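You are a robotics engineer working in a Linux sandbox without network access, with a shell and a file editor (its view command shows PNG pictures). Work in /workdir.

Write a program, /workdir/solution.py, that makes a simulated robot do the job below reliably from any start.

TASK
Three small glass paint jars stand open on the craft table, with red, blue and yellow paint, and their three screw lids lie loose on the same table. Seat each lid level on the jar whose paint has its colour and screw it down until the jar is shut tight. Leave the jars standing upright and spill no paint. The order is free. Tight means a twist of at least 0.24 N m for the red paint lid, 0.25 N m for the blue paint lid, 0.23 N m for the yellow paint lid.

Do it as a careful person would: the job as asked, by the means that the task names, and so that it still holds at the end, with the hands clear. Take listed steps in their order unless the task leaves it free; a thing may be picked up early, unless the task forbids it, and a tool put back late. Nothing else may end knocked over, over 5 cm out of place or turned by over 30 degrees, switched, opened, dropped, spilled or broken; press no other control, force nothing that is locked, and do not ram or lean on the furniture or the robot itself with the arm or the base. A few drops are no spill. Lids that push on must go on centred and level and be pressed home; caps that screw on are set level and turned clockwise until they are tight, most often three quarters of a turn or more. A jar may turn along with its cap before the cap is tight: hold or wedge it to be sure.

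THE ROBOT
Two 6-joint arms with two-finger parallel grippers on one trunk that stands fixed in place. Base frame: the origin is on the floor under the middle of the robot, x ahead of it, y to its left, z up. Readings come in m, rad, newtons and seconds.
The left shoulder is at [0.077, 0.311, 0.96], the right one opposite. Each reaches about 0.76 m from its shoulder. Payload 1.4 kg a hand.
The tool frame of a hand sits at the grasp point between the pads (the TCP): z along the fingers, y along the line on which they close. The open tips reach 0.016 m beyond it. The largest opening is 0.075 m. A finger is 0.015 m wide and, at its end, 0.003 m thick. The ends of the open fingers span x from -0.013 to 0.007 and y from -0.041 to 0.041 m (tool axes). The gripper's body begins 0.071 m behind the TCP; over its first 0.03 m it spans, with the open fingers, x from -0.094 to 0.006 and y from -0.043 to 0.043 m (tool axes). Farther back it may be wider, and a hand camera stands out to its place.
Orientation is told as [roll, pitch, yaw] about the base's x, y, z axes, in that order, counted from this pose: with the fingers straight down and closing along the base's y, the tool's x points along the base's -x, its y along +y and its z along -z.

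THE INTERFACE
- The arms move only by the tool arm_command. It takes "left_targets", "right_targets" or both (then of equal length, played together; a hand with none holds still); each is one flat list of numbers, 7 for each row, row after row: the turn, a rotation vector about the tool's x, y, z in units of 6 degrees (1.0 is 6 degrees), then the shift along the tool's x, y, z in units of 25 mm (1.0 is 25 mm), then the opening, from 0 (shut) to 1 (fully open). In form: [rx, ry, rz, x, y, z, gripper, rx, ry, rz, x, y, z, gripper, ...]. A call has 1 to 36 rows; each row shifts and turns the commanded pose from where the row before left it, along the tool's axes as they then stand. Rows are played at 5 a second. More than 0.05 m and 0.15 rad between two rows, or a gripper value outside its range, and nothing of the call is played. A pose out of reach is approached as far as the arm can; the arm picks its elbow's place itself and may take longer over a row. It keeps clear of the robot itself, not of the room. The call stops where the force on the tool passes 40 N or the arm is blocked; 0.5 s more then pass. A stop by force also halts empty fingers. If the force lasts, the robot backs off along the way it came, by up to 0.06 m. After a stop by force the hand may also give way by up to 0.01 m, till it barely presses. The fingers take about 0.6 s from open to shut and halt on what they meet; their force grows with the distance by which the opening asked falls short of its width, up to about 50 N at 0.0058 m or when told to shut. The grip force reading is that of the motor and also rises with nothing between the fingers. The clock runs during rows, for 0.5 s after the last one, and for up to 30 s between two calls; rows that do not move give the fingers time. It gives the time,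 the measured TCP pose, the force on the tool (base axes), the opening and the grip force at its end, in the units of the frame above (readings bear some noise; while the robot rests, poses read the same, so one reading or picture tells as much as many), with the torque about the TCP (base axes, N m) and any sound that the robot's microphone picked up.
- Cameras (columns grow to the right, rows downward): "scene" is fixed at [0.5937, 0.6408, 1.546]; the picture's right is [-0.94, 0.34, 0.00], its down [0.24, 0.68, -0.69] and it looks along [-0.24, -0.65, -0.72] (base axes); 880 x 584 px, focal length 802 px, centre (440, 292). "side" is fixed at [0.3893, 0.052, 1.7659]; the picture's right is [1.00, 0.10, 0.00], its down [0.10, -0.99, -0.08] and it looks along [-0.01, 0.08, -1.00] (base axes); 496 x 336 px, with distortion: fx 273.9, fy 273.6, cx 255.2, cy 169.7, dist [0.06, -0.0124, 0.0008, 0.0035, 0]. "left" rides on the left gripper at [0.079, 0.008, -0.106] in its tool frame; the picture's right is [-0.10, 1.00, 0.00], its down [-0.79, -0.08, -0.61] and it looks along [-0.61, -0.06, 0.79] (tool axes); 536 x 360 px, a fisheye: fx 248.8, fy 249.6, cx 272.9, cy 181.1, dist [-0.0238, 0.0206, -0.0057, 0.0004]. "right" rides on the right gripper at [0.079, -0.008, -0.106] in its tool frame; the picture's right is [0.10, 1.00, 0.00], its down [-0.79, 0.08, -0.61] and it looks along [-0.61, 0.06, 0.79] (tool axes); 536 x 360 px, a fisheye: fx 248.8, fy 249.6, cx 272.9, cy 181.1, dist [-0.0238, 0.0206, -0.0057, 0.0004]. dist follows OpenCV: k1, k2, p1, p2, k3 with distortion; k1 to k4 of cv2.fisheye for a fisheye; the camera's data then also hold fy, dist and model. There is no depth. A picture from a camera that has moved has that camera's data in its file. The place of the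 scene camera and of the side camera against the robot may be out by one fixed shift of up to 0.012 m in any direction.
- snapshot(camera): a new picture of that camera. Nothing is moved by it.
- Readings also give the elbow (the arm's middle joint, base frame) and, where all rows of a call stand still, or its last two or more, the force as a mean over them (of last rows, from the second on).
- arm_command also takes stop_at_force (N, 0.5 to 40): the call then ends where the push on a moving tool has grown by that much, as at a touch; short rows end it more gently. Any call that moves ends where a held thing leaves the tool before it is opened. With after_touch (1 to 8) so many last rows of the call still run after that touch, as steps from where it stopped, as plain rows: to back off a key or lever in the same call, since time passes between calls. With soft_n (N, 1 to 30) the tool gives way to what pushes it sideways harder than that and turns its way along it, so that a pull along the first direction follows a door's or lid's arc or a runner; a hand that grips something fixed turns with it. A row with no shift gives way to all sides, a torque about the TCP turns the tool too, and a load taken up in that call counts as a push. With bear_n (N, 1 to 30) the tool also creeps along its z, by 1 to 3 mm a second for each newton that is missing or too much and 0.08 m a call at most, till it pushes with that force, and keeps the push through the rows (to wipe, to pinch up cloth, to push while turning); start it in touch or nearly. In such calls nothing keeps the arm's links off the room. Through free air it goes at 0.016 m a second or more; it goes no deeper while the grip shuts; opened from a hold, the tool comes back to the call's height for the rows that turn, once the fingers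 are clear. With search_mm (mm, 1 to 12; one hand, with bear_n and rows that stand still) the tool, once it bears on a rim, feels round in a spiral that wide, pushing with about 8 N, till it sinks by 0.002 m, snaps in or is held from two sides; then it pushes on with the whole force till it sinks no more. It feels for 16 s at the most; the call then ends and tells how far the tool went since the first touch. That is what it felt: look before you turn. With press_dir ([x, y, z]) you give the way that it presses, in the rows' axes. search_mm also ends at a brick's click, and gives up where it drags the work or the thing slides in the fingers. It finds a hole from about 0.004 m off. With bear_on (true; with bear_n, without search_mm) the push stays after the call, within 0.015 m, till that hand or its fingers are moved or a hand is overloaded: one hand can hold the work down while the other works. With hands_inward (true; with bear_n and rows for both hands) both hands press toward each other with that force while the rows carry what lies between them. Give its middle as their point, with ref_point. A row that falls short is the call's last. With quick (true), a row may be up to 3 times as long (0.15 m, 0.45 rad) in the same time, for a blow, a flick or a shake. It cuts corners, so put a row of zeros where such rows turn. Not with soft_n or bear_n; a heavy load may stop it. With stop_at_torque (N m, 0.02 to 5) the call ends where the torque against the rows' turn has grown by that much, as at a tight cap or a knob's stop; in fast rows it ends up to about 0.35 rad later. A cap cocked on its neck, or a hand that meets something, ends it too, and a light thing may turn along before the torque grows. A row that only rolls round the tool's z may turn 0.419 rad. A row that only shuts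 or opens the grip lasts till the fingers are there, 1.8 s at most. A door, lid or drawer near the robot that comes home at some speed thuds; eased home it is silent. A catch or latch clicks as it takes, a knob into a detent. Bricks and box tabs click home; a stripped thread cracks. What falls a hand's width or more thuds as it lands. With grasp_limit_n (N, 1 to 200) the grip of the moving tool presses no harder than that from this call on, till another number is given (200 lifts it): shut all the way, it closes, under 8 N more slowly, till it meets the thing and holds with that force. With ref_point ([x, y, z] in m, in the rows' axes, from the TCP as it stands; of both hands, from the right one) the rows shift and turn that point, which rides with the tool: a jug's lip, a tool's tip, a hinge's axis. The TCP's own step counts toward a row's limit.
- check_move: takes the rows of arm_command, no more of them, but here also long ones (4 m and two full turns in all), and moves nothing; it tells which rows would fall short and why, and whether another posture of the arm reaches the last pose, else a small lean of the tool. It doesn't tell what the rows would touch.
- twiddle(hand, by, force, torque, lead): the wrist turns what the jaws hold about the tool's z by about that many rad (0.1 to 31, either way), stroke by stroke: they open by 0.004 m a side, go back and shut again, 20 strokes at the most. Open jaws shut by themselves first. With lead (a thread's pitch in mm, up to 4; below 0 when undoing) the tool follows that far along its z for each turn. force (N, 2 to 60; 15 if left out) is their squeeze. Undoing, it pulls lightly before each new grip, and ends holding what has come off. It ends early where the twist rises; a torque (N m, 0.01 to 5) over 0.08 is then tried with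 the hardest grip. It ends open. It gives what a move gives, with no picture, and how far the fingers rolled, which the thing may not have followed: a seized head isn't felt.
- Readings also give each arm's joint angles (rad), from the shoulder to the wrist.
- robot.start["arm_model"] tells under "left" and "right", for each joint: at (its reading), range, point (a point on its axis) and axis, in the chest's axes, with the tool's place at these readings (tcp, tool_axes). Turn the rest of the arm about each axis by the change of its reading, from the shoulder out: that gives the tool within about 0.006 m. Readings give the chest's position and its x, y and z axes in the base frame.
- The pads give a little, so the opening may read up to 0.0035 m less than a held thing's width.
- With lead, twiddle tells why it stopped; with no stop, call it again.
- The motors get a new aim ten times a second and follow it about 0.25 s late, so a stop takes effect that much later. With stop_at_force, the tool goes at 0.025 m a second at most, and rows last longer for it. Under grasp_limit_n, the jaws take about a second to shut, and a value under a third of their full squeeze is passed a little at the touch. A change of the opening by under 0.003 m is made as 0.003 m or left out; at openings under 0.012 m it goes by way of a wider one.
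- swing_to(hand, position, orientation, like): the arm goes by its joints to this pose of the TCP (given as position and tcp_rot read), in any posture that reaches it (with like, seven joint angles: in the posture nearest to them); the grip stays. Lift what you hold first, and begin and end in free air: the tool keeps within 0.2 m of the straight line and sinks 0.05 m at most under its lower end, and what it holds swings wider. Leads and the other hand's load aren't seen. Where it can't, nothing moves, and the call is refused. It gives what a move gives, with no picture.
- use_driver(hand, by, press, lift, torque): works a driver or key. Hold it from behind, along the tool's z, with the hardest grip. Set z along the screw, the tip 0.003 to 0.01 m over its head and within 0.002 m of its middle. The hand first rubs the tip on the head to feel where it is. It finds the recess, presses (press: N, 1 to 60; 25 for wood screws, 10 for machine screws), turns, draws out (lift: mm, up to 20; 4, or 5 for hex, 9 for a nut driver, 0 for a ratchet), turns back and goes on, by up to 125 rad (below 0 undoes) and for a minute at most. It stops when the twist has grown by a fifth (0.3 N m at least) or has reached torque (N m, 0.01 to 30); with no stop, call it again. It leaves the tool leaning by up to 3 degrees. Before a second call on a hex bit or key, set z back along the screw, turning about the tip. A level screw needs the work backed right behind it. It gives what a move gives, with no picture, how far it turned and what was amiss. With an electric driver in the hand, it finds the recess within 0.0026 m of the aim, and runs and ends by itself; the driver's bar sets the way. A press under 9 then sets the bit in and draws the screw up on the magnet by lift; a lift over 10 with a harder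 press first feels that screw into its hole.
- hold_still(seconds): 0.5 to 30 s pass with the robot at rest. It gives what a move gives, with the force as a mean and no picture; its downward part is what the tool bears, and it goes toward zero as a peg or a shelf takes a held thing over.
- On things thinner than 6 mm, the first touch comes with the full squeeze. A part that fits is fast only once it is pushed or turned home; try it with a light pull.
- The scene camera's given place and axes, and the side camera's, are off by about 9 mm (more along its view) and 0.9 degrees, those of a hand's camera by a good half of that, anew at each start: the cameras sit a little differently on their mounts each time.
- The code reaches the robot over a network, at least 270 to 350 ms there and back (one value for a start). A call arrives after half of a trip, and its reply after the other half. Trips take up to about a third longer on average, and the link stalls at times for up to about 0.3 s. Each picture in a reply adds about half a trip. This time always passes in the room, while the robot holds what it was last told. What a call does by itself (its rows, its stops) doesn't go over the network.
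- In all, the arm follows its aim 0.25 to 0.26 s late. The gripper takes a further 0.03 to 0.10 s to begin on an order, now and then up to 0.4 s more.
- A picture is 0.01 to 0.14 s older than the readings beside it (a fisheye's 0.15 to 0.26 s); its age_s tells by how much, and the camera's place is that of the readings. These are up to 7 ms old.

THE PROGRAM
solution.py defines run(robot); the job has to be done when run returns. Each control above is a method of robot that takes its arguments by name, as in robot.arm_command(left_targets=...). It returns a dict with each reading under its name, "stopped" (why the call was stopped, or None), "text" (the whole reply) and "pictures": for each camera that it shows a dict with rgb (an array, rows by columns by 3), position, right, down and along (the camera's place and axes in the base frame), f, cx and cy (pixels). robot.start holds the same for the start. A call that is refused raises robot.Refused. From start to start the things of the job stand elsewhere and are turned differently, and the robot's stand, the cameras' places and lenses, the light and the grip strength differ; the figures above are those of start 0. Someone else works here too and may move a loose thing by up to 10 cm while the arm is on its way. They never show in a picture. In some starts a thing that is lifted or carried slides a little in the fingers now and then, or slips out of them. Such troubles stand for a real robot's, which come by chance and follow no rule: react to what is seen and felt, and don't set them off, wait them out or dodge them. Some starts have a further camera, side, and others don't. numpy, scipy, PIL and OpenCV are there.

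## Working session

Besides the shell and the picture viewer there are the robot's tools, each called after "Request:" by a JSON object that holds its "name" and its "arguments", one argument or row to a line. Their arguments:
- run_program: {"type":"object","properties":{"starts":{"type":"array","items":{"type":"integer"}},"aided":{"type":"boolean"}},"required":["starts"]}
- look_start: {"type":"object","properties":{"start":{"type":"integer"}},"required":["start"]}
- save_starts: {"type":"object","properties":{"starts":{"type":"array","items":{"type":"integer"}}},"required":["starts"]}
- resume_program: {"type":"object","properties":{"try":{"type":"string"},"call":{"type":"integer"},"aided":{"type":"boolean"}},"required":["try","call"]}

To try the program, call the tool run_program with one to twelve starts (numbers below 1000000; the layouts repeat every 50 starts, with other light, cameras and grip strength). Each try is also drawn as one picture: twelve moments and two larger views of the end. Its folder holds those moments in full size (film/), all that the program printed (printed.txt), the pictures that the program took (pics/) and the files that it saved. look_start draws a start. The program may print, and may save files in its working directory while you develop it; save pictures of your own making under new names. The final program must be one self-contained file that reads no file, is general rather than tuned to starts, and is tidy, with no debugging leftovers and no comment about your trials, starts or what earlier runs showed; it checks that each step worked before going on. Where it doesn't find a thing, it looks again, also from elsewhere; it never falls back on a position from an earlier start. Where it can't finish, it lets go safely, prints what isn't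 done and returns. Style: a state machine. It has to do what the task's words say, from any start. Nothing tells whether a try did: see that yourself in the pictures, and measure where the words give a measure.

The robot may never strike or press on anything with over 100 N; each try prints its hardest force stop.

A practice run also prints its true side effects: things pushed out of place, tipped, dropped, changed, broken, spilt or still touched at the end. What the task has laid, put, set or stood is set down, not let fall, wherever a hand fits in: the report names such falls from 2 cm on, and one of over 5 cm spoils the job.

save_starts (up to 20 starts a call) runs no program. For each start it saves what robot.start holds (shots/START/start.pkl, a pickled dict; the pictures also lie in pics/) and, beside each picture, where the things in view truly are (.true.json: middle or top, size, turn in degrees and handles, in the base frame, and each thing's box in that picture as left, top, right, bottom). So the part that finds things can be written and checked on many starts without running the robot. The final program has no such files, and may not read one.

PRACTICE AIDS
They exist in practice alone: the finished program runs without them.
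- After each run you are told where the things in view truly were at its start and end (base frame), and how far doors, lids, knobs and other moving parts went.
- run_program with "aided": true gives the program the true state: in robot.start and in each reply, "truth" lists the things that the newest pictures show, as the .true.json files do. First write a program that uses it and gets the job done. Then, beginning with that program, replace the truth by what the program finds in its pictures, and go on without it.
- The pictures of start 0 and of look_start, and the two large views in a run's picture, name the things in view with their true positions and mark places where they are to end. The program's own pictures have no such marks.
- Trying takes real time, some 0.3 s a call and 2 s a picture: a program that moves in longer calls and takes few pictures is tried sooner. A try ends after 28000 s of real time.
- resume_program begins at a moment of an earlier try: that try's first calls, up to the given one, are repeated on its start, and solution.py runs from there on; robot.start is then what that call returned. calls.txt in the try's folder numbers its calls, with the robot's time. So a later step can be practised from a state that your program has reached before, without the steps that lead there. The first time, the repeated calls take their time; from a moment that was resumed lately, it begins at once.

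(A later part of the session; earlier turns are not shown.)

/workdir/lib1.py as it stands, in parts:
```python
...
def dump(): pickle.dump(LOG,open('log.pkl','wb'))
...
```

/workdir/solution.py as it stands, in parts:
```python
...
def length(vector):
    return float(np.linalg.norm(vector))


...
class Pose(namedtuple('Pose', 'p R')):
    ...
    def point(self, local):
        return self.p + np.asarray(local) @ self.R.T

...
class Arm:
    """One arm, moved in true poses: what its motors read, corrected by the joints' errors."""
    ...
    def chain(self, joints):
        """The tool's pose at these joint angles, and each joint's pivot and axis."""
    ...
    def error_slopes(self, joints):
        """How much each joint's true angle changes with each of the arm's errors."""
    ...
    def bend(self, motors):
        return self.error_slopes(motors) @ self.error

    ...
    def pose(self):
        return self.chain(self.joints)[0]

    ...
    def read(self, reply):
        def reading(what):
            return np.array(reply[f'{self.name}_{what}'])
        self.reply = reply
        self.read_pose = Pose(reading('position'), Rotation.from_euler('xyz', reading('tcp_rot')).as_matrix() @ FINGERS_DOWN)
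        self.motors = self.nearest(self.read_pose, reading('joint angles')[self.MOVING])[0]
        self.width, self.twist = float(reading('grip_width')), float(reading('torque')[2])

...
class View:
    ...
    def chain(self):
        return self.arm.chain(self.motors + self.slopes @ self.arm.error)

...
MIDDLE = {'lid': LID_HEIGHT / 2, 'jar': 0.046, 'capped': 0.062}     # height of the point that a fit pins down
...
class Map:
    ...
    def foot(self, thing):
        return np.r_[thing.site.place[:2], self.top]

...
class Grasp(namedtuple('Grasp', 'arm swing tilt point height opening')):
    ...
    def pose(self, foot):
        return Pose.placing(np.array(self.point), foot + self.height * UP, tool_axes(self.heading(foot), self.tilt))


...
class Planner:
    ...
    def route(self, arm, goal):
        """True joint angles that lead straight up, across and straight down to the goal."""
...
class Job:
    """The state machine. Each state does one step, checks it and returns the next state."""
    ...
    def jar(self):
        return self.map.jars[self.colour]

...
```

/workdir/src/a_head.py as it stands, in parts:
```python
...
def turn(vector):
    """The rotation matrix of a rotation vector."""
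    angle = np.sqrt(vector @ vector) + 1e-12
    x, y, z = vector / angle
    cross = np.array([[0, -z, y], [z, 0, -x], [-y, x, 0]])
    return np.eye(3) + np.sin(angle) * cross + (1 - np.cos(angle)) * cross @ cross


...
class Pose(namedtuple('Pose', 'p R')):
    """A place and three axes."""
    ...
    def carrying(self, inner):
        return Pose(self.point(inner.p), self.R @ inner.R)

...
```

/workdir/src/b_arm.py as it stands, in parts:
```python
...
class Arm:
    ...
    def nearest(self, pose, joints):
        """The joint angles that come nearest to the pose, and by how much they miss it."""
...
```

View /workdir/v/a.png

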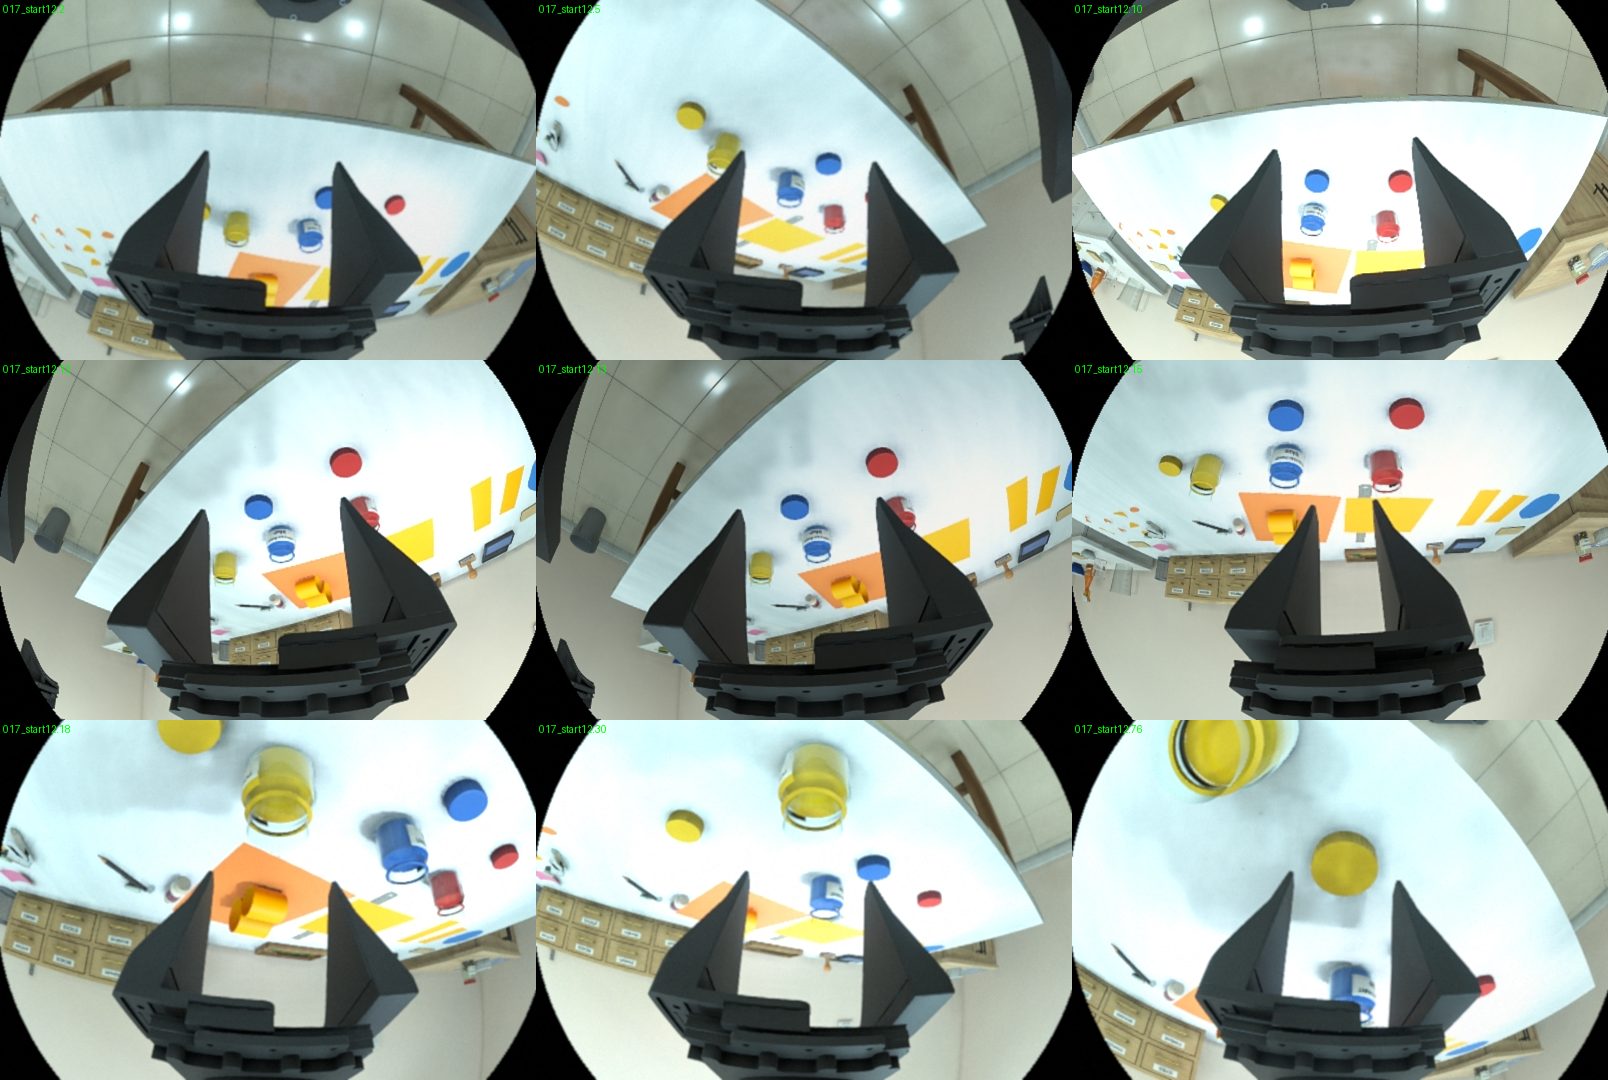

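```bash
cd /workdir; cat > rp.py <<'E'
"""offline replay of a logged run with that run's own program"""
import pickle,sys,types,io,contextlib,numpy as np
class End(BaseException): pass
class Fake:
    class Refused(Exception): pass
    def __init__(s,L): s.L=L; s.i=0; s.start=L[0][2]
    def __getattr__(s,name):
        def call(**kw):
            s.i+=1
            if s.i>=len(s.L) or s.L[s.i][0]!=name: raise End()
            return s.L[s.i][2]
        return call
def load(run,src=None):
    m=types.ModuleType('m'); exec(compile(open(src or f'runs/{run}/solution.py').read(),'sol','exec'),m.__dict__)
    return m,Fake(pickle.load(open(f'runs/{run}/log.pkl','rb')))
def truth(r,colour,kind):
    for t in r.get('truth',[]):
        if t['name']==f'{colour} paint {kind}': return t
E
cat > r1.py <<'E'
from rp import *
run=sys.argv[1]
m,f=load(run)
rec=[];est=[]
job=m.Job(f)
play=m.Arm.play
def p(self,route,touching=False):
    b,l0,i0=self.motors.copy(),self.lead.copy(),f.i
    play(self,route,touching)
    j=route[-1]; goal=j-self.bend(j-self.bend(j))
    R=np.array([x-self.bend(x-self.bend(x)) for x in route])
    rec.append(dict(i=f.i,arm=self.name,before=b,lead0=l0,goal=goal,after=self.motors.copy(),lead1=self.lead.copy(),touch=touching,held=self.held and self.held.kind,route=R,slopes=self.error_slopes(goal)[1:4,6:].diagonal().copy(),slopes0=self.error_slopes(b)[1:4,6:].diagonal().copy(),miss=self.pose.p-self.chain(j)[0].p,w=self.width))
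    if self.held and self.held.kind=='lid' and job.jar.site:
        r=f.L[f.i][2]; tl,tj=truth(r,job.colour,'lid'),truth(r,job.colour,'jar')
        mid=self.pose.point(job.in_hand.point(m.MIDDLE['lid']*m.UP))-(job.jar.seen if job.jar.seen is not None else job.map.foot(job.jar))
        if tl and tj and m.length(mid[:2])<0.04: est.append((f.i,mid,np.array(tl['centre'])-[*tj['centre'][:2],0.76],tj['tilt'],self.pose.p-self.chain(j)[0].p))
m.Arm.play=p
with contextlib.redirect_stdout(io.StringIO()):
    try: job.run()
    except End: print('end early')
np.set_printoptions(precision=1,suppress=True)
print(run,f.i,len(f.L))
for i,a,b,t,miss in est:
    if t==0: print(i,'est',a*1e3,'true',b*1e3,'err',(a-b)*1e3,'miss',miss*1e3)
pickle.dump(rec,open(f'v/rec_{run}.pkl','wb'))
E
export OMP_NUM_THREADS=1 OPENBLAS_NUM_THREADS=1; printf '%s\n' 016_start0 017_start1 017_start2 017_start3 017_start10 017_start11 017_start12 | xargs -P2 -I{} sh -c 'python3 r1.py {} > v/o_{}.txt 2>&1'; cat v/o_01[67]*.txt
```

```text
016_start0 295 296
30 est [ -9.4  -3.6 111.6] true [-11.  -5. 112.] err [ 1.6  1.4 -0.4] miss [-0.9 -0.3  0.3]
32 est [-11.5  -3.9  73.9] true [-13.  -4.  74.] err [ 1.5  0.1 -0.1] miss [-2.4 -0.1 -3. ]
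116 est [-11.8   3.7 111.1] true [-13.   7. 110.] err [ 1.2 -3.3  1.1] miss [-2.  -0.3  0.2]
118 est [-9.6  4.6 74. ] true [-11.   6.  74.] err [ 1.4 -1.4  0. ] miss [-0.6  0.2 -2.9]
119 est [ 0.3 -0.1 77.3] true [-2.  0. 77.] err [ 2.3 -0.1  0.3] miss [-0.7  0.5  0.3]
120 est [ 1.9 -1.8 72.7] true [ 1. -1. 72.] err [ 0.9 -0.8  0.7] miss [-1.7 -0.1  1.7]
121 est [ 2.2 -0.6 67.3] true [ 0.  0. 67.] err [ 2.2 -0.6  0.3] miss [-1.   0.9  5.8]
221 est [ -9.4  -0.3 112.2] true [ -9.  -1. 111.] err [-0.4  0.7  1.2] miss [0.4 0.7 0.6]
223 est [-12.7  -2.3  74.3] true [-13.  -2.  74.] err [ 0.3 -0.3  0.3] miss [-2.8 -1.3 -2.6]
226 est [ 2.8  0.5 68.1] true [ 0.  0. 67.] err [2.8 0.5 1.1] miss [-0.7  0.1  6.6]
017_start1 496 497
43 est [-11.3  -4.6 111.4] true [-13.  -6. 111.] err [1.7 1.4 0.4] miss [-1.4 -2.7  0.7]
45 est [-10.8  -2.4  74.2] true [-14.  -4.  73.] err [3.2 1.6 1.2] miss [-1.  -0.2 -2.7]
77 est [ -9.9   1.8 111.4] true [-12.   2. 111.] err [ 2.1 -0.2  0.4] miss [-0.1  1.7 -0. ]
79 est [-12.1  -0.8  74.9] true [-14.  -2.  74.] err [1.9 1.2 0.9] miss [-2.1 -0.7 -2. ]
288 est [-10.5   3.4 111. ] true [-12.   2. 110.] err [1.5 1.4 1. ] miss [-0.3  1.6 -0.2]
290 est [-11.3   0.8  74.4] true [-12.   1.  74.] err [ 0.7 -0.2  0.4] miss [-1.4 -0.3 -2.5]
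292 est [ 2.6  0.1 72.2] true [ 1.  0. 72.] err [1.6 0.1 0.2] miss [-2.3  0.6  1.2]
414 est [-12.7  -1.  111.1] true [-12.  -2. 109.] err [-0.7  1.   2.1] miss [-2.  -1.3  0.5]
416 est [-12.2   0.6  75. ] true [-12.   0.  73.] err [-0.2  0.6  2. ] miss [-2.2  0.6 -1.9]
419 est [ 3.6  1.  68.6] true [ 0.  0. 67.] err [3.6 1.  1.6] miss [-0.9  1.   7.1]
017_start10 303 304
44 est [ -8.4  -7.5 111.1] true [ -7.  -7. 111.] err [-1.4 -0.5  0.1] miss [ 0.5 -3.   0.3]
46 est [-11.   -2.6  74.5] true [-9. -2. 74.] err [-2.  -0.6  0.5] miss [-2.1  1.7 -2.4]
49 est [ 3.2  1.6 67.3] true [ 0.  0. 67.] err [3.2 1.6 0.3] miss [-0.8 -0.4  5.8]
223 est [ -8.5   3.7 111.1] true [ -8.   4. 110.] err [-0.5 -0.3  1.1] miss [ 0.3  1.1 -0.4]
225 est [-11.9   3.4  74. ] true [-11.   3.  74.] err [-0.9  0.4 -0. ] miss [-2.5  0.2 -2.9]
017_start11 285 286
86 est [-10.    4.  111.2] true [-13.   3. 108.] err [3.  1.  3.2] miss [-1.6 -1.  -0. ]
88 est [-8.7  6.8 74.5] true [-9.  7. 74.] err [ 0.3 -0.2  0.5] miss [-0.2  1.8 -2.4]
202 est [-10.4   6.4 112. ] true [-11.   7. 109.] err [ 0.6 -0.6  3. ] miss [-1.3  2.5 -0. ]
204 est [-8.9  2.2 76.1] true [-9.  3. 74.] err [ 0.1 -0.8  2.1] miss [ 0.  -2.1 -0.8]
207 est [ 2.  -1.5 68.2] true [ 0.  0. 67.] err [ 2.  -1.5  1.2] miss [-2.   0.6  6.7]
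017_start12 328 329
50 est [ -9.2  -5.9 111.5] true [-10.  -7. 112.] err [ 0.8  1.1 -0.5] miss [-0.4 -0.6  0.9]
120 est [ -6.9   1.9 111.2] true [ -8.   9. 113.] err [ 1.1 -7.1 -1.8] miss [0.1 0.4 0.6]
122 est [-9.6  6.4 73.8] true [-9.  9. 76.] err [-0.6 -2.6 -2.2] miss [-0.8  1.8 -3. ]
125 est [ 3.6 -1.2 65.1] true [ 0.  0. 67.] err [ 3.6 -1.2 -1.9] miss [-0.4  0.8  3.7]
243 est [ -8.8   4.3 112.1] true [ -7.   7. 111.] err [-1.8 -2.7  1.1] miss [ 0.3 -0.1  0.3]
245 est [-9.9  5.8 74.3] true [-10.   6.  74.] err [ 0.1 -0.2  0.3] miss [-1.   1.4 -2.6]
247 est [ 1.9 -1.1 71.7] true [ 1. -1. 71.] err [ 0.9 -0.1  0.7] miss [-2.5  1.1  0.7]
248 est [ 3.1 -1.3 67.6] true [ 0.  0. 67.] err [ 3.1 -1.3  0.6] miss [-0.8  0.7  6.1]
017_start2 360 361
43 est [-11.3   0.1 111.6] true [-11.  -1. 109.] err [-0.3  1.1  2.6] miss [-0.5  0.2 -0.4]
45 est [-11.1  -2.2  75.1] true [-12.  -3.  73.] err [0.9 0.8 2.1] miss [-1.2 -1.  -1.8]
80 est [-11.5   2.  110.2] true [-11.   3. 108.] err [-0.5 -1.   2.2] miss [-1.2  0.8 -1.1]
82 est [-11.9  -0.   75.2] true [-13.   1.  72.] err [ 1.1 -1.   3.2] miss [-2.1 -1.1 -1.7]
162 est [ -9.7   0.2 110.8] true [ -9.  -1. 108.] err [-0.7  1.2  2.8] miss [-0.3 -1.  -0.3]
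164 est [-11.    2.8  75.2] true [-9.  3. 73.] err [-2.  -0.2  2.2] miss [-1.1  1.5 -1.6]
166 est [ 3.2 -1.5 71.4] true [ 1.  1. 69.] err [ 2.2 -2.5  2.4] miss [-1.7 -0.8  0.4]
275 est [-10.7   2.2 112.4] true [ -9.   1. 112.] err [-1.7  1.2  0.4] miss [-1.2  1.5  0.9]
277 est [-11.7  -1.2  74.8] true [-10.   0.  74.] err [-1.7 -1.2  0.8] miss [-1.7 -1.4 -2.1]
017_start3 366 367
43 est [ -9.9  -0.8 112.1] true [-10.  -3. 111.] err [0.1 2.2 1.1] miss [ 0.4  0.6 -0.1]
45 est [-11.9  -1.7  73.6] true [-13.  -3.  74.] err [ 1.1  1.3 -0.4] miss [-2.2  0.1 -3.2]
47 est [ 2.8  0.4 72.4] true [ 1.  0. 73.] err [ 1.8  0.4 -0.6] miss [-2.1 -0.6  1.4]
48 est [ 2.8  0.7 66.6] true [ 0.  0. 67.] err [ 2.8  0.7 -0.4] miss [-1.6 -0.1  5.1]
163 est [-12.1   4.7 111.9] true [-12.   5. 111.] err [-0.1 -0.3  0.9] miss [-1.2  0.3  0.4]
165 est [-9.5  4.3 74.3] true [-11.   6.  74.] err [ 1.5 -1.7  0.3] miss [-0.6  0.  -2.6]
166 est [ 0.8 -0.3 77.2] true [-2.  0. 77.] err [ 2.8 -0.3  0.2] miss [-1.1  0.6  0.3]
167 est [ 3.1 -1.6 72.5] true [ 1. -1. 72.] err [ 2.1 -0.6  0.5] miss [-1.4  0.5  1.5]
168 est [ 2.7 -1.7 67.2] true [ 0. -1. 67.] err [ 2.7 -0.7  0.2] miss [-1.3  0.2  5.7]
285 est [ -9.6   0.2 112. ] true [-10.   0. 111.] err [0.4 0.2 1. ] miss [-0.2  1.4  0. ]
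287 est [-12.   -2.8  74.8] true [-12.  -2.  74.] err [ 0.  -0.8  0.8] miss [-2.1 -1.8 -2.2]
```

```bash
cd /workdir; cat > r2.py <<'E'
import pickle,glob,numpy as np
np.set_printoptions(precision=1,suppress=True,linewidth=200)
LAG = np.array([3.5, 13, 9.5, 6, 6.3, 4.8]) * 1e-3
for f in sorted(glob.glob('v/rec_*.pkl')):
    R=pickle.load(open(f,'rb'))
    for arm in ('right','left'):
        rs=[r for r in R if r['arm']==arm]
        out=[]
        for j in range(6):
            rev,same=[],[]
            for a,r in zip(rs,rs[1:]):
                if r['touch'] or a['touch'] or r['held']=='jar' : continue
                if abs(abs(r['lead0'][j])-LAG[j])>1e-9 or abs(abs(r['lead1'][j])-LAG[j])>1e-9: continue
                if abs(r['goal'][j]-r['before'][j])<0.004: continue
                e=(r['after'][j]-r['goal'][j])*np.sign(r['lead1'][j])*1e3
                (rev if r['lead0'][j]*r['lead1'][j]<0 else same).append(e)
            out.append(f"{np.median(rev):5.1f}±{np.std(rev):3.1f}|{np.median(same):4.1f}±{np.std(same):3.1f}")
        print(f[6:-4].ljust(12),arm[0],'  '.join(out))
E
python3 r2.py
```

```text
016_start0   r   1.3±4.2|-0.5±3.1    0.8±8.8| 0.5±6.0    8.4±10.8| 0.4±8.5    1.8±10.3| 1.1±8.5    3.6±6.4| 2.8±5.5    3.2±5.6| 0.7±3.7
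016_start0   l   1.0±2.6|-0.7±3.4    2.9±5.9|-0.5±6.2    6.4±8.1|-0.8±7.4    3.7±6.9|-1.6±6.3    4.8±3.6|-1.1±5.0    0.8±5.3|-0.4±5.9
017_start1   r   1.3±3.7|-1.7±4.1    7.5±7.7|-1.5±5.5    6.0±6.7|-0.3±6.3    2.0±5.8|-5.1±11.6    3.3±10.7|-5.9±12.2    3.6±10.1| 1.7±37.5
017_start1   l   0.1±4.9|-0.8±4.2    3.8±6.3| 0.2±7.3    6.5±12.4| 1.6±8.8    4.5±6.4|-0.6±7.2    3.8±3.9|-1.2±4.1    2.3±5.4|-1.9±3.6
017_start10  r   0.3±3.0|-0.3±2.9   -0.2±9.6| 0.4±7.6   13.9±14.8|-0.1±9.4    4.4±11.3| 2.6±8.1    4.4±3.4| 1.2±3.1    3.5±4.0| 4.7±4.2
017_start10  l   1.8±4.1|-1.0±1.3    2.8±4.7| 2.6±5.7    7.9±9.5| 0.6±7.2    6.7±7.0| 1.1±6.1    4.7±4.9|-3.4±2.0    1.5±4.2| 1.1±6.5
017_start11  r  -0.6±4.3|-6.6±1.9   -0.9±8.6|-1.8±8.8    3.9±6.9|-0.4±15.2    1.6±7.1|-6.2±9.6    2.6±7.8|-0.1±3.1   -3.7±10.6|-7.3±0.0
017_start11  l   2.7±4.8| 0.9±3.3    2.0±10.2| 0.2±7.4    8.9±16.4|-1.0±16.1   -0.5±11.1|-0.4±8.1    4.8±4.2|-3.4±2.7    1.1±4.5| 1.7±4.7
017_start12  r   2.1±1.8| 0.6±4.3    1.1±7.0| 1.4±7.8    6.2±12.4| 2.6±8.5   -4.6±8.0| 1.9±9.3    3.5±4.5| 0.9±3.5    3.7±4.4| 6.7±4.1
017_start12  l   0.6±3.7|-0.5±2.2    1.0±6.6| 1.0±6.4    4.9±9.4|-1.4±9.1    5.4±7.8|-0.7±7.6    5.2±4.1|-1.3±2.3   -0.6±5.4| 0.1±7.0
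017_start2   r  -0.0±4.0| 1.3±4.7    4.1±5.0| 0.8±5.0    3.2±7.6| 0.6±8.5    1.4±7.3|-0.8±8.1    2.1±4.3| 3.2±4.4    3.4±4.5|-1.8±1.6
017_start2   l   2.7±3.6|-0.6±3.0    4.4±6.9| 0.5±5.7    4.0±7.9| 1.4±7.7    2.5±7.5|-2.0±5.5    3.9±4.8|-0.7±4.8    2.7±5.5| 0.8±7.0
017_start3   r   1.4±5.2|-1.9±2.0    3.8±6.2| 1.3±6.2    5.4±6.8| 1.7±6.9    3.0±7.5|-1.4±9.9    4.5±3.3| 1.8±1.7    2.9±5.7| 0.8±3.5
017_start3   l   1.0±3.6|-1.0±1.8    2.3±6.2| 1.0±5.7    6.6±8.1|-0.5±8.5    5.5±5.4|-1.0±6.4    5.1±3.5| 2.1±5.0    2.6±3.9|-0.2±4.8
```

```bash
cd /workdir; cat > r3.py <<'E'
from rp import *
np.set_printoptions(precision=1,suppress=True,linewidth=220)
def series(run,name):
    m,f=load(run); arm=m.Arm(f,name); L=f.L
    cmd=m.Pose(np.zeros(3),np.eye(3)); out=[]
    p0=arm.read_pose
    for i,(n,kw,r) in enumerate(L):
        if n!='arm_command' or name+'_targets' not in kw: continue
        rows=np.reshape(kw[name+'_targets'],(-1,7)); seq=[cmd]
        for row in rows:
            cmd=cmd.carrying(m.Pose(row[3:6]*0.025,m.turn(row[:3]*np.radians(6)))); seq.append(cmd)
        arm.read(r)
        out.append((i,seq,arm.motors.copy(),arm.read_pose,r))
    return m,arm,p0,out
if __name__=='__main__':
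    m,arm,p0,out=series(sys.argv[1],sys.argv[2])
    last=None
    for i,seq,mot,pose,r in out[:int(sys.argv[3])]:
        qs=[arm.nearest(p0.carrying(c),mot)[0] for c in seq[-2:]]
        d=(qs[-1]-qs[0])*1e3
        print(i,len(seq)-1,'lead',(qs[-1]-mot)*1e3,'laststep',d.round(),'moved',((mot-last)*1e3).round() if last is not None else '','w',arm.width)
        last=mot
E
python3 r3.py 017_start2 right 70
```

```text
2 5 lead [5.1 6.1 0.2 0.4 5.6 4.4] laststep [ 0. -0.  0.  0.  0.  0.] moved  w 0.075
4 11 lead [ -5.4 -13.9   8.1  -2.5  -8.2  -5.3] laststep [ 0. -0.  0. -0.  0. -0.] moved [-159. -100.  316. -484.  -42. -769.] w 0.075
7 10 lead [  2.3  15.2 -12.7  -6.8   4.6   1.4] laststep [-0. -0.  0. -0.  0.  0.] moved [ 112.   64.  -44. -212.  312.  661.] w 0.075
9 14 lead [ -7.4  -5.6   1.4   9.  -13.3 -13.2] laststep [-0.  0.  0. -0. -0.  0.] moved [-1033.  -290.    26.   722.  -265.  -972.] w 0.075
18 13 lead [ 3.7  4.3  0.2 -6.6  6.9  2.2] laststep [ 0. -0.  0. -0.  0. -0.] moved [ 975.  648. -244. -473.   22.  448.] w 0.075
20 10 lead [ 1.4  9.9  3.4 -1.5  5.7  1.3] laststep [  0.  13.   9. -22.   1.   0.] moved [   5.   99.  148. -236.   11.    5.] w 0.075
21 1 lead [-2.3  6.   1.4 -2.8 -1.2 -1.1] laststep [ -9.   6. -36.  18. -14.  -1.] moved [ -5.  10. -34.  20.  -7.   2.] w 0.075
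22 1 lead [  2.4 -19.4   4.9  -4.7   5.3  -7.4] laststep [ 10. -30.  36. -25.  18. -10.] moved [  6.  -5.  33. -23.  12.  -3.] w 0.075
23 1 lead [  1.9 -17.6   2.5  -3.8   1.6  -2.9] laststep [0. 0. 0. 0. 0. 0.] moved [ 0. -2.  2. -1.  4. -4.] w 0.075
24 2 lead [  1.  -28.2 -11.7   8.9   1.4  -4.8] laststep [-0. -6. -4. 11. -0. -0.] moved [  1.  -2. -13.  21.   0.   2.] w 0.075
25 7 lead [ -4.9 -18.4  -1.9   2.9  -0.5  -1.3] laststep [-27. -12.  20.  -8.  -0.   0.] moved [-101. -225.  362. -146.    0.    8.] w 0.075
26 7 lead [ -4.9 -17.1  -5.2   8.8  -5.1  -2. ] laststep [-26. -36.  54. -18.  -0.   0.] moved [-188. -140.  227.  -82.    3.  -14.] w 0.075
27 4 lead [ -6.2 -14.4   0.2  -0.9  -7.   -5.5] laststep [-8.  1. -1.  0. -0.  0.] moved [-82. -72.  92. -15. -14.  23.] w 0.075
28 3 lead [ -4.1   8.9   6.4 -11.1   8.3  -6.8] laststep [ -1.  10.   6. -16.   4.  -5.] moved [ -4.  31.  11. -38.   9. -22.] w 0.075
29 1 lead [-4.   9.3  4.4 -7.6  8.3 -6.8] laststep [0. 0. 0. 0. 0. 0.] moved [-0. -0.  2. -4. -0. -0.] w 0.075
30 6 lead [-3.5 -8.5 -4.9  1.3  3.9 -5.2] laststep [ -0. -23. -29.  52.  -0.  -0.] moved [  -0. -180. -158.  329.    2.   -1.] w 0.075
32 11 lead [  3.9  17.6 -19.2  13.5  -0.9  -3.2] laststep [ 0. -0. -0.  0.  0. -0.] moved [ 105.  544. -753.  202.  -10.   13.] w 0.075
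34 4 lead [ 3.8 13.3  8.4 -9.2  9.8 -2.5] laststep [  1.  23.  24. -47.   2.  -1.] moved [   3.   80.  109. -184.   10.  -15.] w 0.075
36 4 lead [ 1.4 11.4  6.3 -6.5 -7.5  1.3] laststep [ -0.  15.   7. -23. -13.   3.] moved [  1.  57.  37. -97.   3.  17.] w 0.075
37 1 lead [ 0.1 10.   6.1 -7.  -1.7  0. ] laststep [0. 0. 0. 0. 0. 0.] moved [ 1.  1.  0.  1. -6.  1.] w 0.075
39 2 lead [  2.1 -11.9 -19.6   7.5  -0.7   0.8] laststep [ 0. -7. -3. 10.  0.  0.] moved [ -2. -18.   0.  17.  -1.  -1.] w 0.075
40 7 lead [ -3.6 -13.3  -0.5   1.4  -4.8   0.4] laststep [ -6. -31.  55. -24.  -0.  -0.] moved [-109. -204.  377. -175.    4.  -13.] w 0.075
41 3 lead [  5.4 -15.6   7.4  -6.9  -5.6   0.1] laststep [  1. -13.  22.  -9.   0.   0.] moved [  6. -66. 108. -33.  -2.  19.] w 0.075
42 6 lead [  1.7  -6.6 -13.9   7.1  -5.8  -1.6] laststep [  0. -23. -31.  54.   0.   0.] moved [   4. -183. -139.  313.    0.    2.] w 0.075
43 6 lead [-9.6 -6.2  5.3 -7.4 -6.6 -6.6] laststep [  -3. -101.   87.  -38.   -2.   -3.] moved [  -8. -563.  597. -340.   -4.  -21.] w 0.075
45 5 lead [ -6.8   9.2   7.9 -12.3   4.4  -0.5] laststep [ -0.  19.  18. -37.   1.   2.] moved [  -3.   92.   94. -175.    5.   12.] w 0.075
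46 5 lead [  1.9   6.1  -6.3 -10.8   3.   -4.4] laststep [ 1.  8. -8. -2. -0. -1.] moved [  2.  42. -44. -14. -13.  -9.] w 0.075
47 8 lead [ 0.9 27.3  2.5 19.5 16.6  2. ] laststep [  0.  37. -40.  42.   1.   1.] moved [   2.  275. -332.  324.    1.    4.] w 0.075
48 6 lead [-3.5 41.7 32.5 33.  16.7 -6.6] laststep [-0.  7.  6. -4.  2.  0.] moved [  4.   6.   9. -66.  -0.   9.] w 0.075
50 11 lead [ 0.5 11.8  1.  -4.3  7.7 -8.2] laststep [ -0.  44.  19. -63.  -0.  -0.] moved [  64.  298. -128.  -72.   10.   -8.] w 0.075
51 3 lead [ -3.1  21.5   1.5 -10.8   6.5  -5.7] laststep [-7. 10.  1. -9.  0.  0.] moved [ -5.  19.   3. -22.   2.  -2.] w 0.075
52 1 lead [-14.5  21.5   5.7 -17.6  27.6 -17.1] laststep [0. 0. 0. 0. 0. 0.] moved [ 11.  -0.  -4.   7. -21.  11.] w 0.075
53 7 lead [  3.6  -7.  -15.7   9.2  14.    2.1] laststep [  1. -22. -29.  50.   0.   1.] moved [ -11. -205. -144.  335.   14.  -12.] w 0.075
54 1 lead [  3.6  -7.3 -15.2   9.1  14.    2.1] laststep [ 0. -0. -0. -0.  0. -0.] moved [-0.  0. -0.  0. -0. -0.] w 0.075
55 5 lead [-10.1  -5.7   1.   -6.1   2.3  -1.6] laststep [ 0.  0. -0.  0.  0.  0.] moved [ -47. -174.  230.  -40.   19.   16.] w 0.075
57 9 lead [-0.6 17.6 -9.5  3.3 -6.2 -4.5] laststep [ -2.  23.  10. -33.  -1.  -1.] moved [ -24.  174.  136. -309.  -15.  -19.] w 0.075
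58 1 lead [  5.6  -7.4 -17.    9.7   3.2   5.4] laststep [ 15. -27. -28.  19.  17.  15.] moved [  9.  -2. -21.  12.   7.   5.] w 0.075
59 1 lead [ 5.  -6.5 -1.   2.5 -4.1  2. ] laststep [ -1.   0.  31. -17. -16.   1.] moved [  0.  -1.  15. -10.  -9.   4.] w 0.075
60 1 lead [ 4.6 -6.2 -1.4  2.6 -4.1  1.6] laststep [0. 0. 0. 0. 0. 0.] moved [ 0. -0.  0. -0.  0.  0.] w 0.075
61 2 lead [  1.5 -13.9 -15.    9.7  -5.3   0.5] laststep [  0. -10.  -5.  15.   0.   0.] moved [  3. -13. -15.  34.   1.   1.] w 0.075
62 7 lead [-4.9  3.5 -9.6  6.  -5.5 -1.4] laststep [-28.   2.  -3.  13.  -0.   0.] moved [-231.   -1.    4.   -2.   -2.  -12.] w 0.075
63 1 lead [ -3.1 -19.    2.6  -3.   -4.    3.3] laststep [-16. -24.  23. -15.   0.  15.] moved [-17.  -2.  11.  -6.  -1.  11.] w 0.075
64 2 lead [ 5.8 15.5  0.5 -8.9  7.4 -0.3] laststep [  8.  10.   3. -17.  12.  -3.] moved [ -0.  12.   8. -29.   1. -11.] w 0.075
65 1 lead [ 5.2  9.5 -2.  -1.2  5.5  1.1] laststep [0. 0. 0. 0. 0. 0.] moved [ 1.  6.  2. -8.  2. -1.] w 0.075
66 5 lead [  2.4  -2.  -21.6  10.2   4.3   0.2] laststep [ -0. -27. -34.  62.  -0.  -0.] moved [   1. -195. -137.  318.    1.    1.] w 0.075
68 6 lead [  2.   12.1 -14.2  10.    3.   -0.1] laststep [ 0. -0. -0.  0. -0. -0.] moved [ 310.  218. -245.   45.    5.   10.] w 0.075
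70 5 lead [ 3.3  6.1  0.9 -2.1  2.3 -5.9] laststep [  0.  26.  21. -47.  -0.  -0.] moved [   1.  114.  129. -236.   -0.   -6.] w 0.075
72 4 lead [  3.3   9.9   6.  -10.1   0.8   5.6] laststep [  0.  19.   4. -25.  -0.   1.] moved [  1.  68.  16. -95.   1.   1.] w 0.075
73 1 lead [ -0.4   9.6   3.5  -4.6 -10.3   3.8] laststep [ -0.   4.   5.  -8. -12.   2.] moved [  3.   5.   7. -14.  -1.   3.] w 0.075
74 1 lead [ 1.3 10.2  2.5 -2.2 -6.3  3.5] laststep [0. 0. 0. 0. 0. 0.] moved [-2. -1.  1. -2. -4.  0.] w 0.075
76 2 lead [  0.5 -13.3 -12.4   6.   -7.4   2.6] laststep [ 0. -9. -3. 12.  0.  0.] moved [  1. -21. -11.  29.   1.   1.] w 0.075
77 7 lead [ -3.5 -12.5   0.7   2.6  -5.4  -0.3] laststep [-31.  -0.   1.  -0.  -0.   0.] moved [-200.   12.   -8.   -5.   -4.  -10.] w 0.075
78 3 lead [-4.5 -8.2 -8.4  5.1  0.6  2.4] laststep [-10.  -0.   0.  -0.   0.   0.] moved [-58.  -4. -15.  18.   9.  12.] w 0.075
79 6 lead [-2.8 -7.3 -6.7  1.6  1.3 -0.9] laststep [ -0. -22. -30.  52.  -0.  -0.] moved [  -3. -169. -139.  308.   -1.    2.] w 0.075
80 6 lead [ -5.9  -7.3   9.9 -12.6  -8.2  -3.8] laststep [ -12. -101.   85.  -36.   -4.   -4.] moved [ -50. -561.  585. -329.  -12.  -15.] w 0.075
82 5 lead [  2.3  16.5   5.3 -13.3   8.3   8.4] laststep [ -1.  19.  18. -38.   1.   1.] moved [ -11.   84.  100. -182.    0.    1.] w 0.075
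83 5 lead [  2.9  10.   -5.  -11.7   7.2   3. ] laststep [ 1.  9. -9. -1.  1.  0.] moved [ 14.  52. -55.  -9.   5.   8.] w 0.075
84 8 lead [-1.8 30.1  2.8 16.6  8.  -3.2] laststep [ -1.  37. -39.  42.   0.  -0.] moved [  -2.  277. -333.  327.   -1.   -3.] w 0.075
85 6 lead [-1.9 47.4 28.  43.  15.7 -5.4] laststep [-1.  7.  6. -5.  0. -0.] moved [  0.   3.  13. -79.  -7.   2.] w 0.075
87 11 lead [-3.  12.1 -1.3 -1.5  3.3  0.7] laststep [ -0.  43.  19. -62.  -0.  -0.] moved [ -47.  307. -139.  -60.   12.   -4.] w 0.075
88 3 lead [-6.1 18.7 -0.5 -7.4 -8.5  4.9] laststep [-1.  8.  2. -9. -1.  1.] moved [ -1.  16.   5. -21.  -4.   8.] w 0.075
89 1 lead [ -5.   17.    5.5 -13.1   8.9  -2. ] laststep [0. 0. 0. 0. 0. 0.] moved [ -1.   2.  -6.   6. -17.   7.] w 0.075
90 7 lead [  0.8  -9.4 -13.5   8.3   5.4   1. ] laststep [  1. -21. -29.  50.   0.   1.] moved [   2. -204. -146.  339.    4.    1.] w 0.075
91 1 lead [  0.6  -7.9 -14.2   7.5   5.3   0.8] laststep [-0.  0. -0. -0.  0. -0.] moved [ 0. -2.  1.  1.  0.  0.] w 0.075
92 3 lead [ 5.8  8.4 -2.   4.5  5.4  1. ] laststep [ 0.  0. -0.  0.  0. -0.] moved [  3.  17.   8.   9.  30. -15.] w 0.075
94 4 lead [ 3.2 11.5  4.5 -6.8 -7.2  4.3] laststep [  0.  32.  23. -59.  -3.   0.] moved [   3.  107.  103. -240.  -12.   -2.] w 0.075
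97 5 lead [  1.6  -2.3 -25.   14.1  -4.    2.7] laststep [ -0. -20. -26.  45.  -0.  -0.] moved [   1. -129.  -98.  216.   -3.    1.] w 0.075
98 7 lead [  2.1  -7.7 -10.    1.9   4.2   4. ] laststep [ 0. -0. -0.  0.  0. -0.] moved [ 208.  -26. -440.  402.   17.   63.] w 0.075
100 7 lead [-1.6 11.2  4.9 -8.  -4.4 -1.3] laststep [-0.  0. -0.  0.  0.  0.] moved [-213.   47.  432. -383.  -17.  -64.] w 0.075
102 4 lead [-1.8 11.6  3.9 -6.9  1.1  3.2] laststep [ -1.  32.  23. -58.   1.   0.] moved [  -2.  112.  112. -234.   10.    7.] w 0.075
```

```bash
cd /workdir; cat > r4.py <<'E'
from r3 import *
D=[]
for run in '016_start0 017_start1 017_start2 017_start3 017_start10 017_start11 017_start12'.split():
    rec={r['i']:r for r in pickle.load(open(f'v/rec_{run}.pkl','rb'))}
    for name in ('right','left'):
        m,arm,p0,out=series(run,name); last=None
        for i,seq,mot,pose,r in out:
            q=mot; qs=[]
            for c in seq[::-1]:
                q=arm.nearest(p0.carrying(c),q)[0]; qs.append(q)
            qs=np.array(qs[::-1])
            if i in rec and last is not None:
                D.append(dict(run=run,arm=name,i=i,qs=qs,mot=mot,last=last,touch=rec[i]['touch'],held=rec[i]['held'],g=rec[i]['slopes'],w=r[name+'_grip_width'],goal=rec[i]['goal']))
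            last=mot
pickle.dump(D,open('v/D.pkl','wb'))
E
python3 r4.py; cat > r5.py <<'E'
import pickle,numpy as np
np.set_printoptions(precision=2,suppress=True,linewidth=200)
D=pickle.load(open('v/D.pkl','rb'))
D=[d for d in D if not d['touch'] and d['held']!='jar']
keys=sorted({(d['run'],d['arm']) for d in D})
for j in range(6):
    X,Y,K=[],[],[]
    for d in D:
        dq=np.diff(d['qs'][:,j]); big=np.nonzero(np.abs(dq)>0.002)[0]
        if not len(big): continue
        s=np.sign(dq[big[-1]])
        # travel since last reversal
        tr=0
        for x in dq[::-1]:
            if x*s<-0.002: break
            tr+=x*s
        if tr<0.03: continue
        v=abs(dq[big[-1]]); g=d['g'][j-1] if 1<=j<=3 else 0
        X.append([s,s*abs(g),g,s*min(v,0.1)*10,s*min(v,0.02)*50]); Y.append((d['qs'][-1,j]-d['mot'][j])*1e3); K.append(keys.index((d['run'],d['arm'])))
    X,Y,K=np.array(X),np.array(Y),np.array(K); O=np.eye(len(keys))[K]
    def fit(A):
        w=np.ones(len(Y))
        for _ in range(10):
            c=np.linalg.lstsq(A*w[:,None],Y*w,rcond=None)[0]; e=Y-A@c; w=1/np.sqrt(1+(e/5)**2)
        return c,1.48*np.median(np.abs(e))
    c,sd=fit(np.c_[X[:,:1],O]); print('joint',j,len(Y),'plain',c[:1],'sd',round(sd,2),'off',c[1:].round())
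    c,sd=fit(np.c_[X,O]); print('    full',c[:5],'sd',round(sd,2),'g range',np.percentile(X[:,2],[5,95]))
    c,sd=fit(np.c_[X[:,1:],O*X[:,:1],O]); print('    per-arm',c[:4],'sd',round(sd,2),c[4:4+len(keys)].round(1))
E
python3 r5.py
```

```text
joint 0 438 plain [2.79] sd 2.74 off [-0. -2.  0. -0. -1. -2. -2. -2. -2. -3. -1. -1. -1.  1.]
    full [ 2.81  0.    0.   -3.62  1.36] sd 2.62 g range [0. 0.]
    per-arm [ 0.    0.   -3.28  0.95] sd 2.36 [ 3.1 15.2  2.4  4.6  2.2  3.7  2.9  4.6  2.8  1.7  2.   3.4  2.4  2. ]
joint 1 890 plain [11.54] sd 5.16 off [ 5. -2.  1. -2.  2. -2. -2. -1. -1.  0.  4.  1.  1.  0.]
    full [ 4.11  1.13 -0.52  2.02 -2.12] sd 4.29 g range [ 4.53 11.55]
    per-arm [ 1.08 -0.55  2.05 -2.43] sd 4.27 [5.  4.7 5.8 4.4 4.1 5.6 4.8 6.2 4.9 4.6 4.5 3.6 5.6 4.6]
joint 2 828 plain [7.49] sd 5.79 off [ -7.  -0.  -3.   1.  -6.   1.  -3.  -2.  -5.  -4. -11.  -5.  -2.  -5.]
    full [ 5.2   0.4  -0.56  5.65 -1.68] sd 5.88 g range [3.68 5.46]
    per-arm [ 0.74 -0.38  4.93 -1.21] sd 5.53 [3.2 1.4 2.7 3.4 3.  1.2 3.9 5.9 4.3 3.3 4.3 4.9 3.4 4.7]
joint 3 838 plain [5.66] sd 5.59 off [ 2. -2. -3.  0.  2. -6. -1. -1.  3.  3.  2.  1. -3.  1.]
    full [-0.49  2.43 -3.14 -2.06  5.95] sd 5.08 g range [-0.09  1.59]
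    per-arm [ 2.97 -2.79 -2.55  6.11] sd 5.12 [-0.4 -4.6 -2.   1.3 -2.9 -2.3 -1.  -0.5 -2.7  1.   0.6  1.  -1.5 -0.6]
joint 4 267 plain [5.26] sd 2.8 off [ 1.  0. -0. -1. -2. -2. -2. -3.  0.  1. -5. -3. -0. -0.]
    full [ 4.43 -0.    0.   18.   -3.04] sd 2.79 g range [0. 0.]
    per-arm [ 0.    0.   22.12 -3.64] sd 2.72 [ 3.3  5.   5.3 11.1  4.6  3.6  4.1  3.8  4.   1.6  5.7  5.4  3.2  4.1]
joint 5 392 plain [4.77] sd 3.43 off [ 1. -2.  1. -4.  1. -2. -0. -2. -0. -2. -1. -1.  1. -0.]
    full [ 1.63  0.   -0.    2.32  1.68] sd 3.26 g range [0. 0.]
    per-arm [0.   0.   1.99 1.86] sd 3.26 [ 2.1  3.5  0.   2.8  1.1  0.7  2.1  4.2  2.1 -0.3  2.   1.2  1.1  0.5]
```

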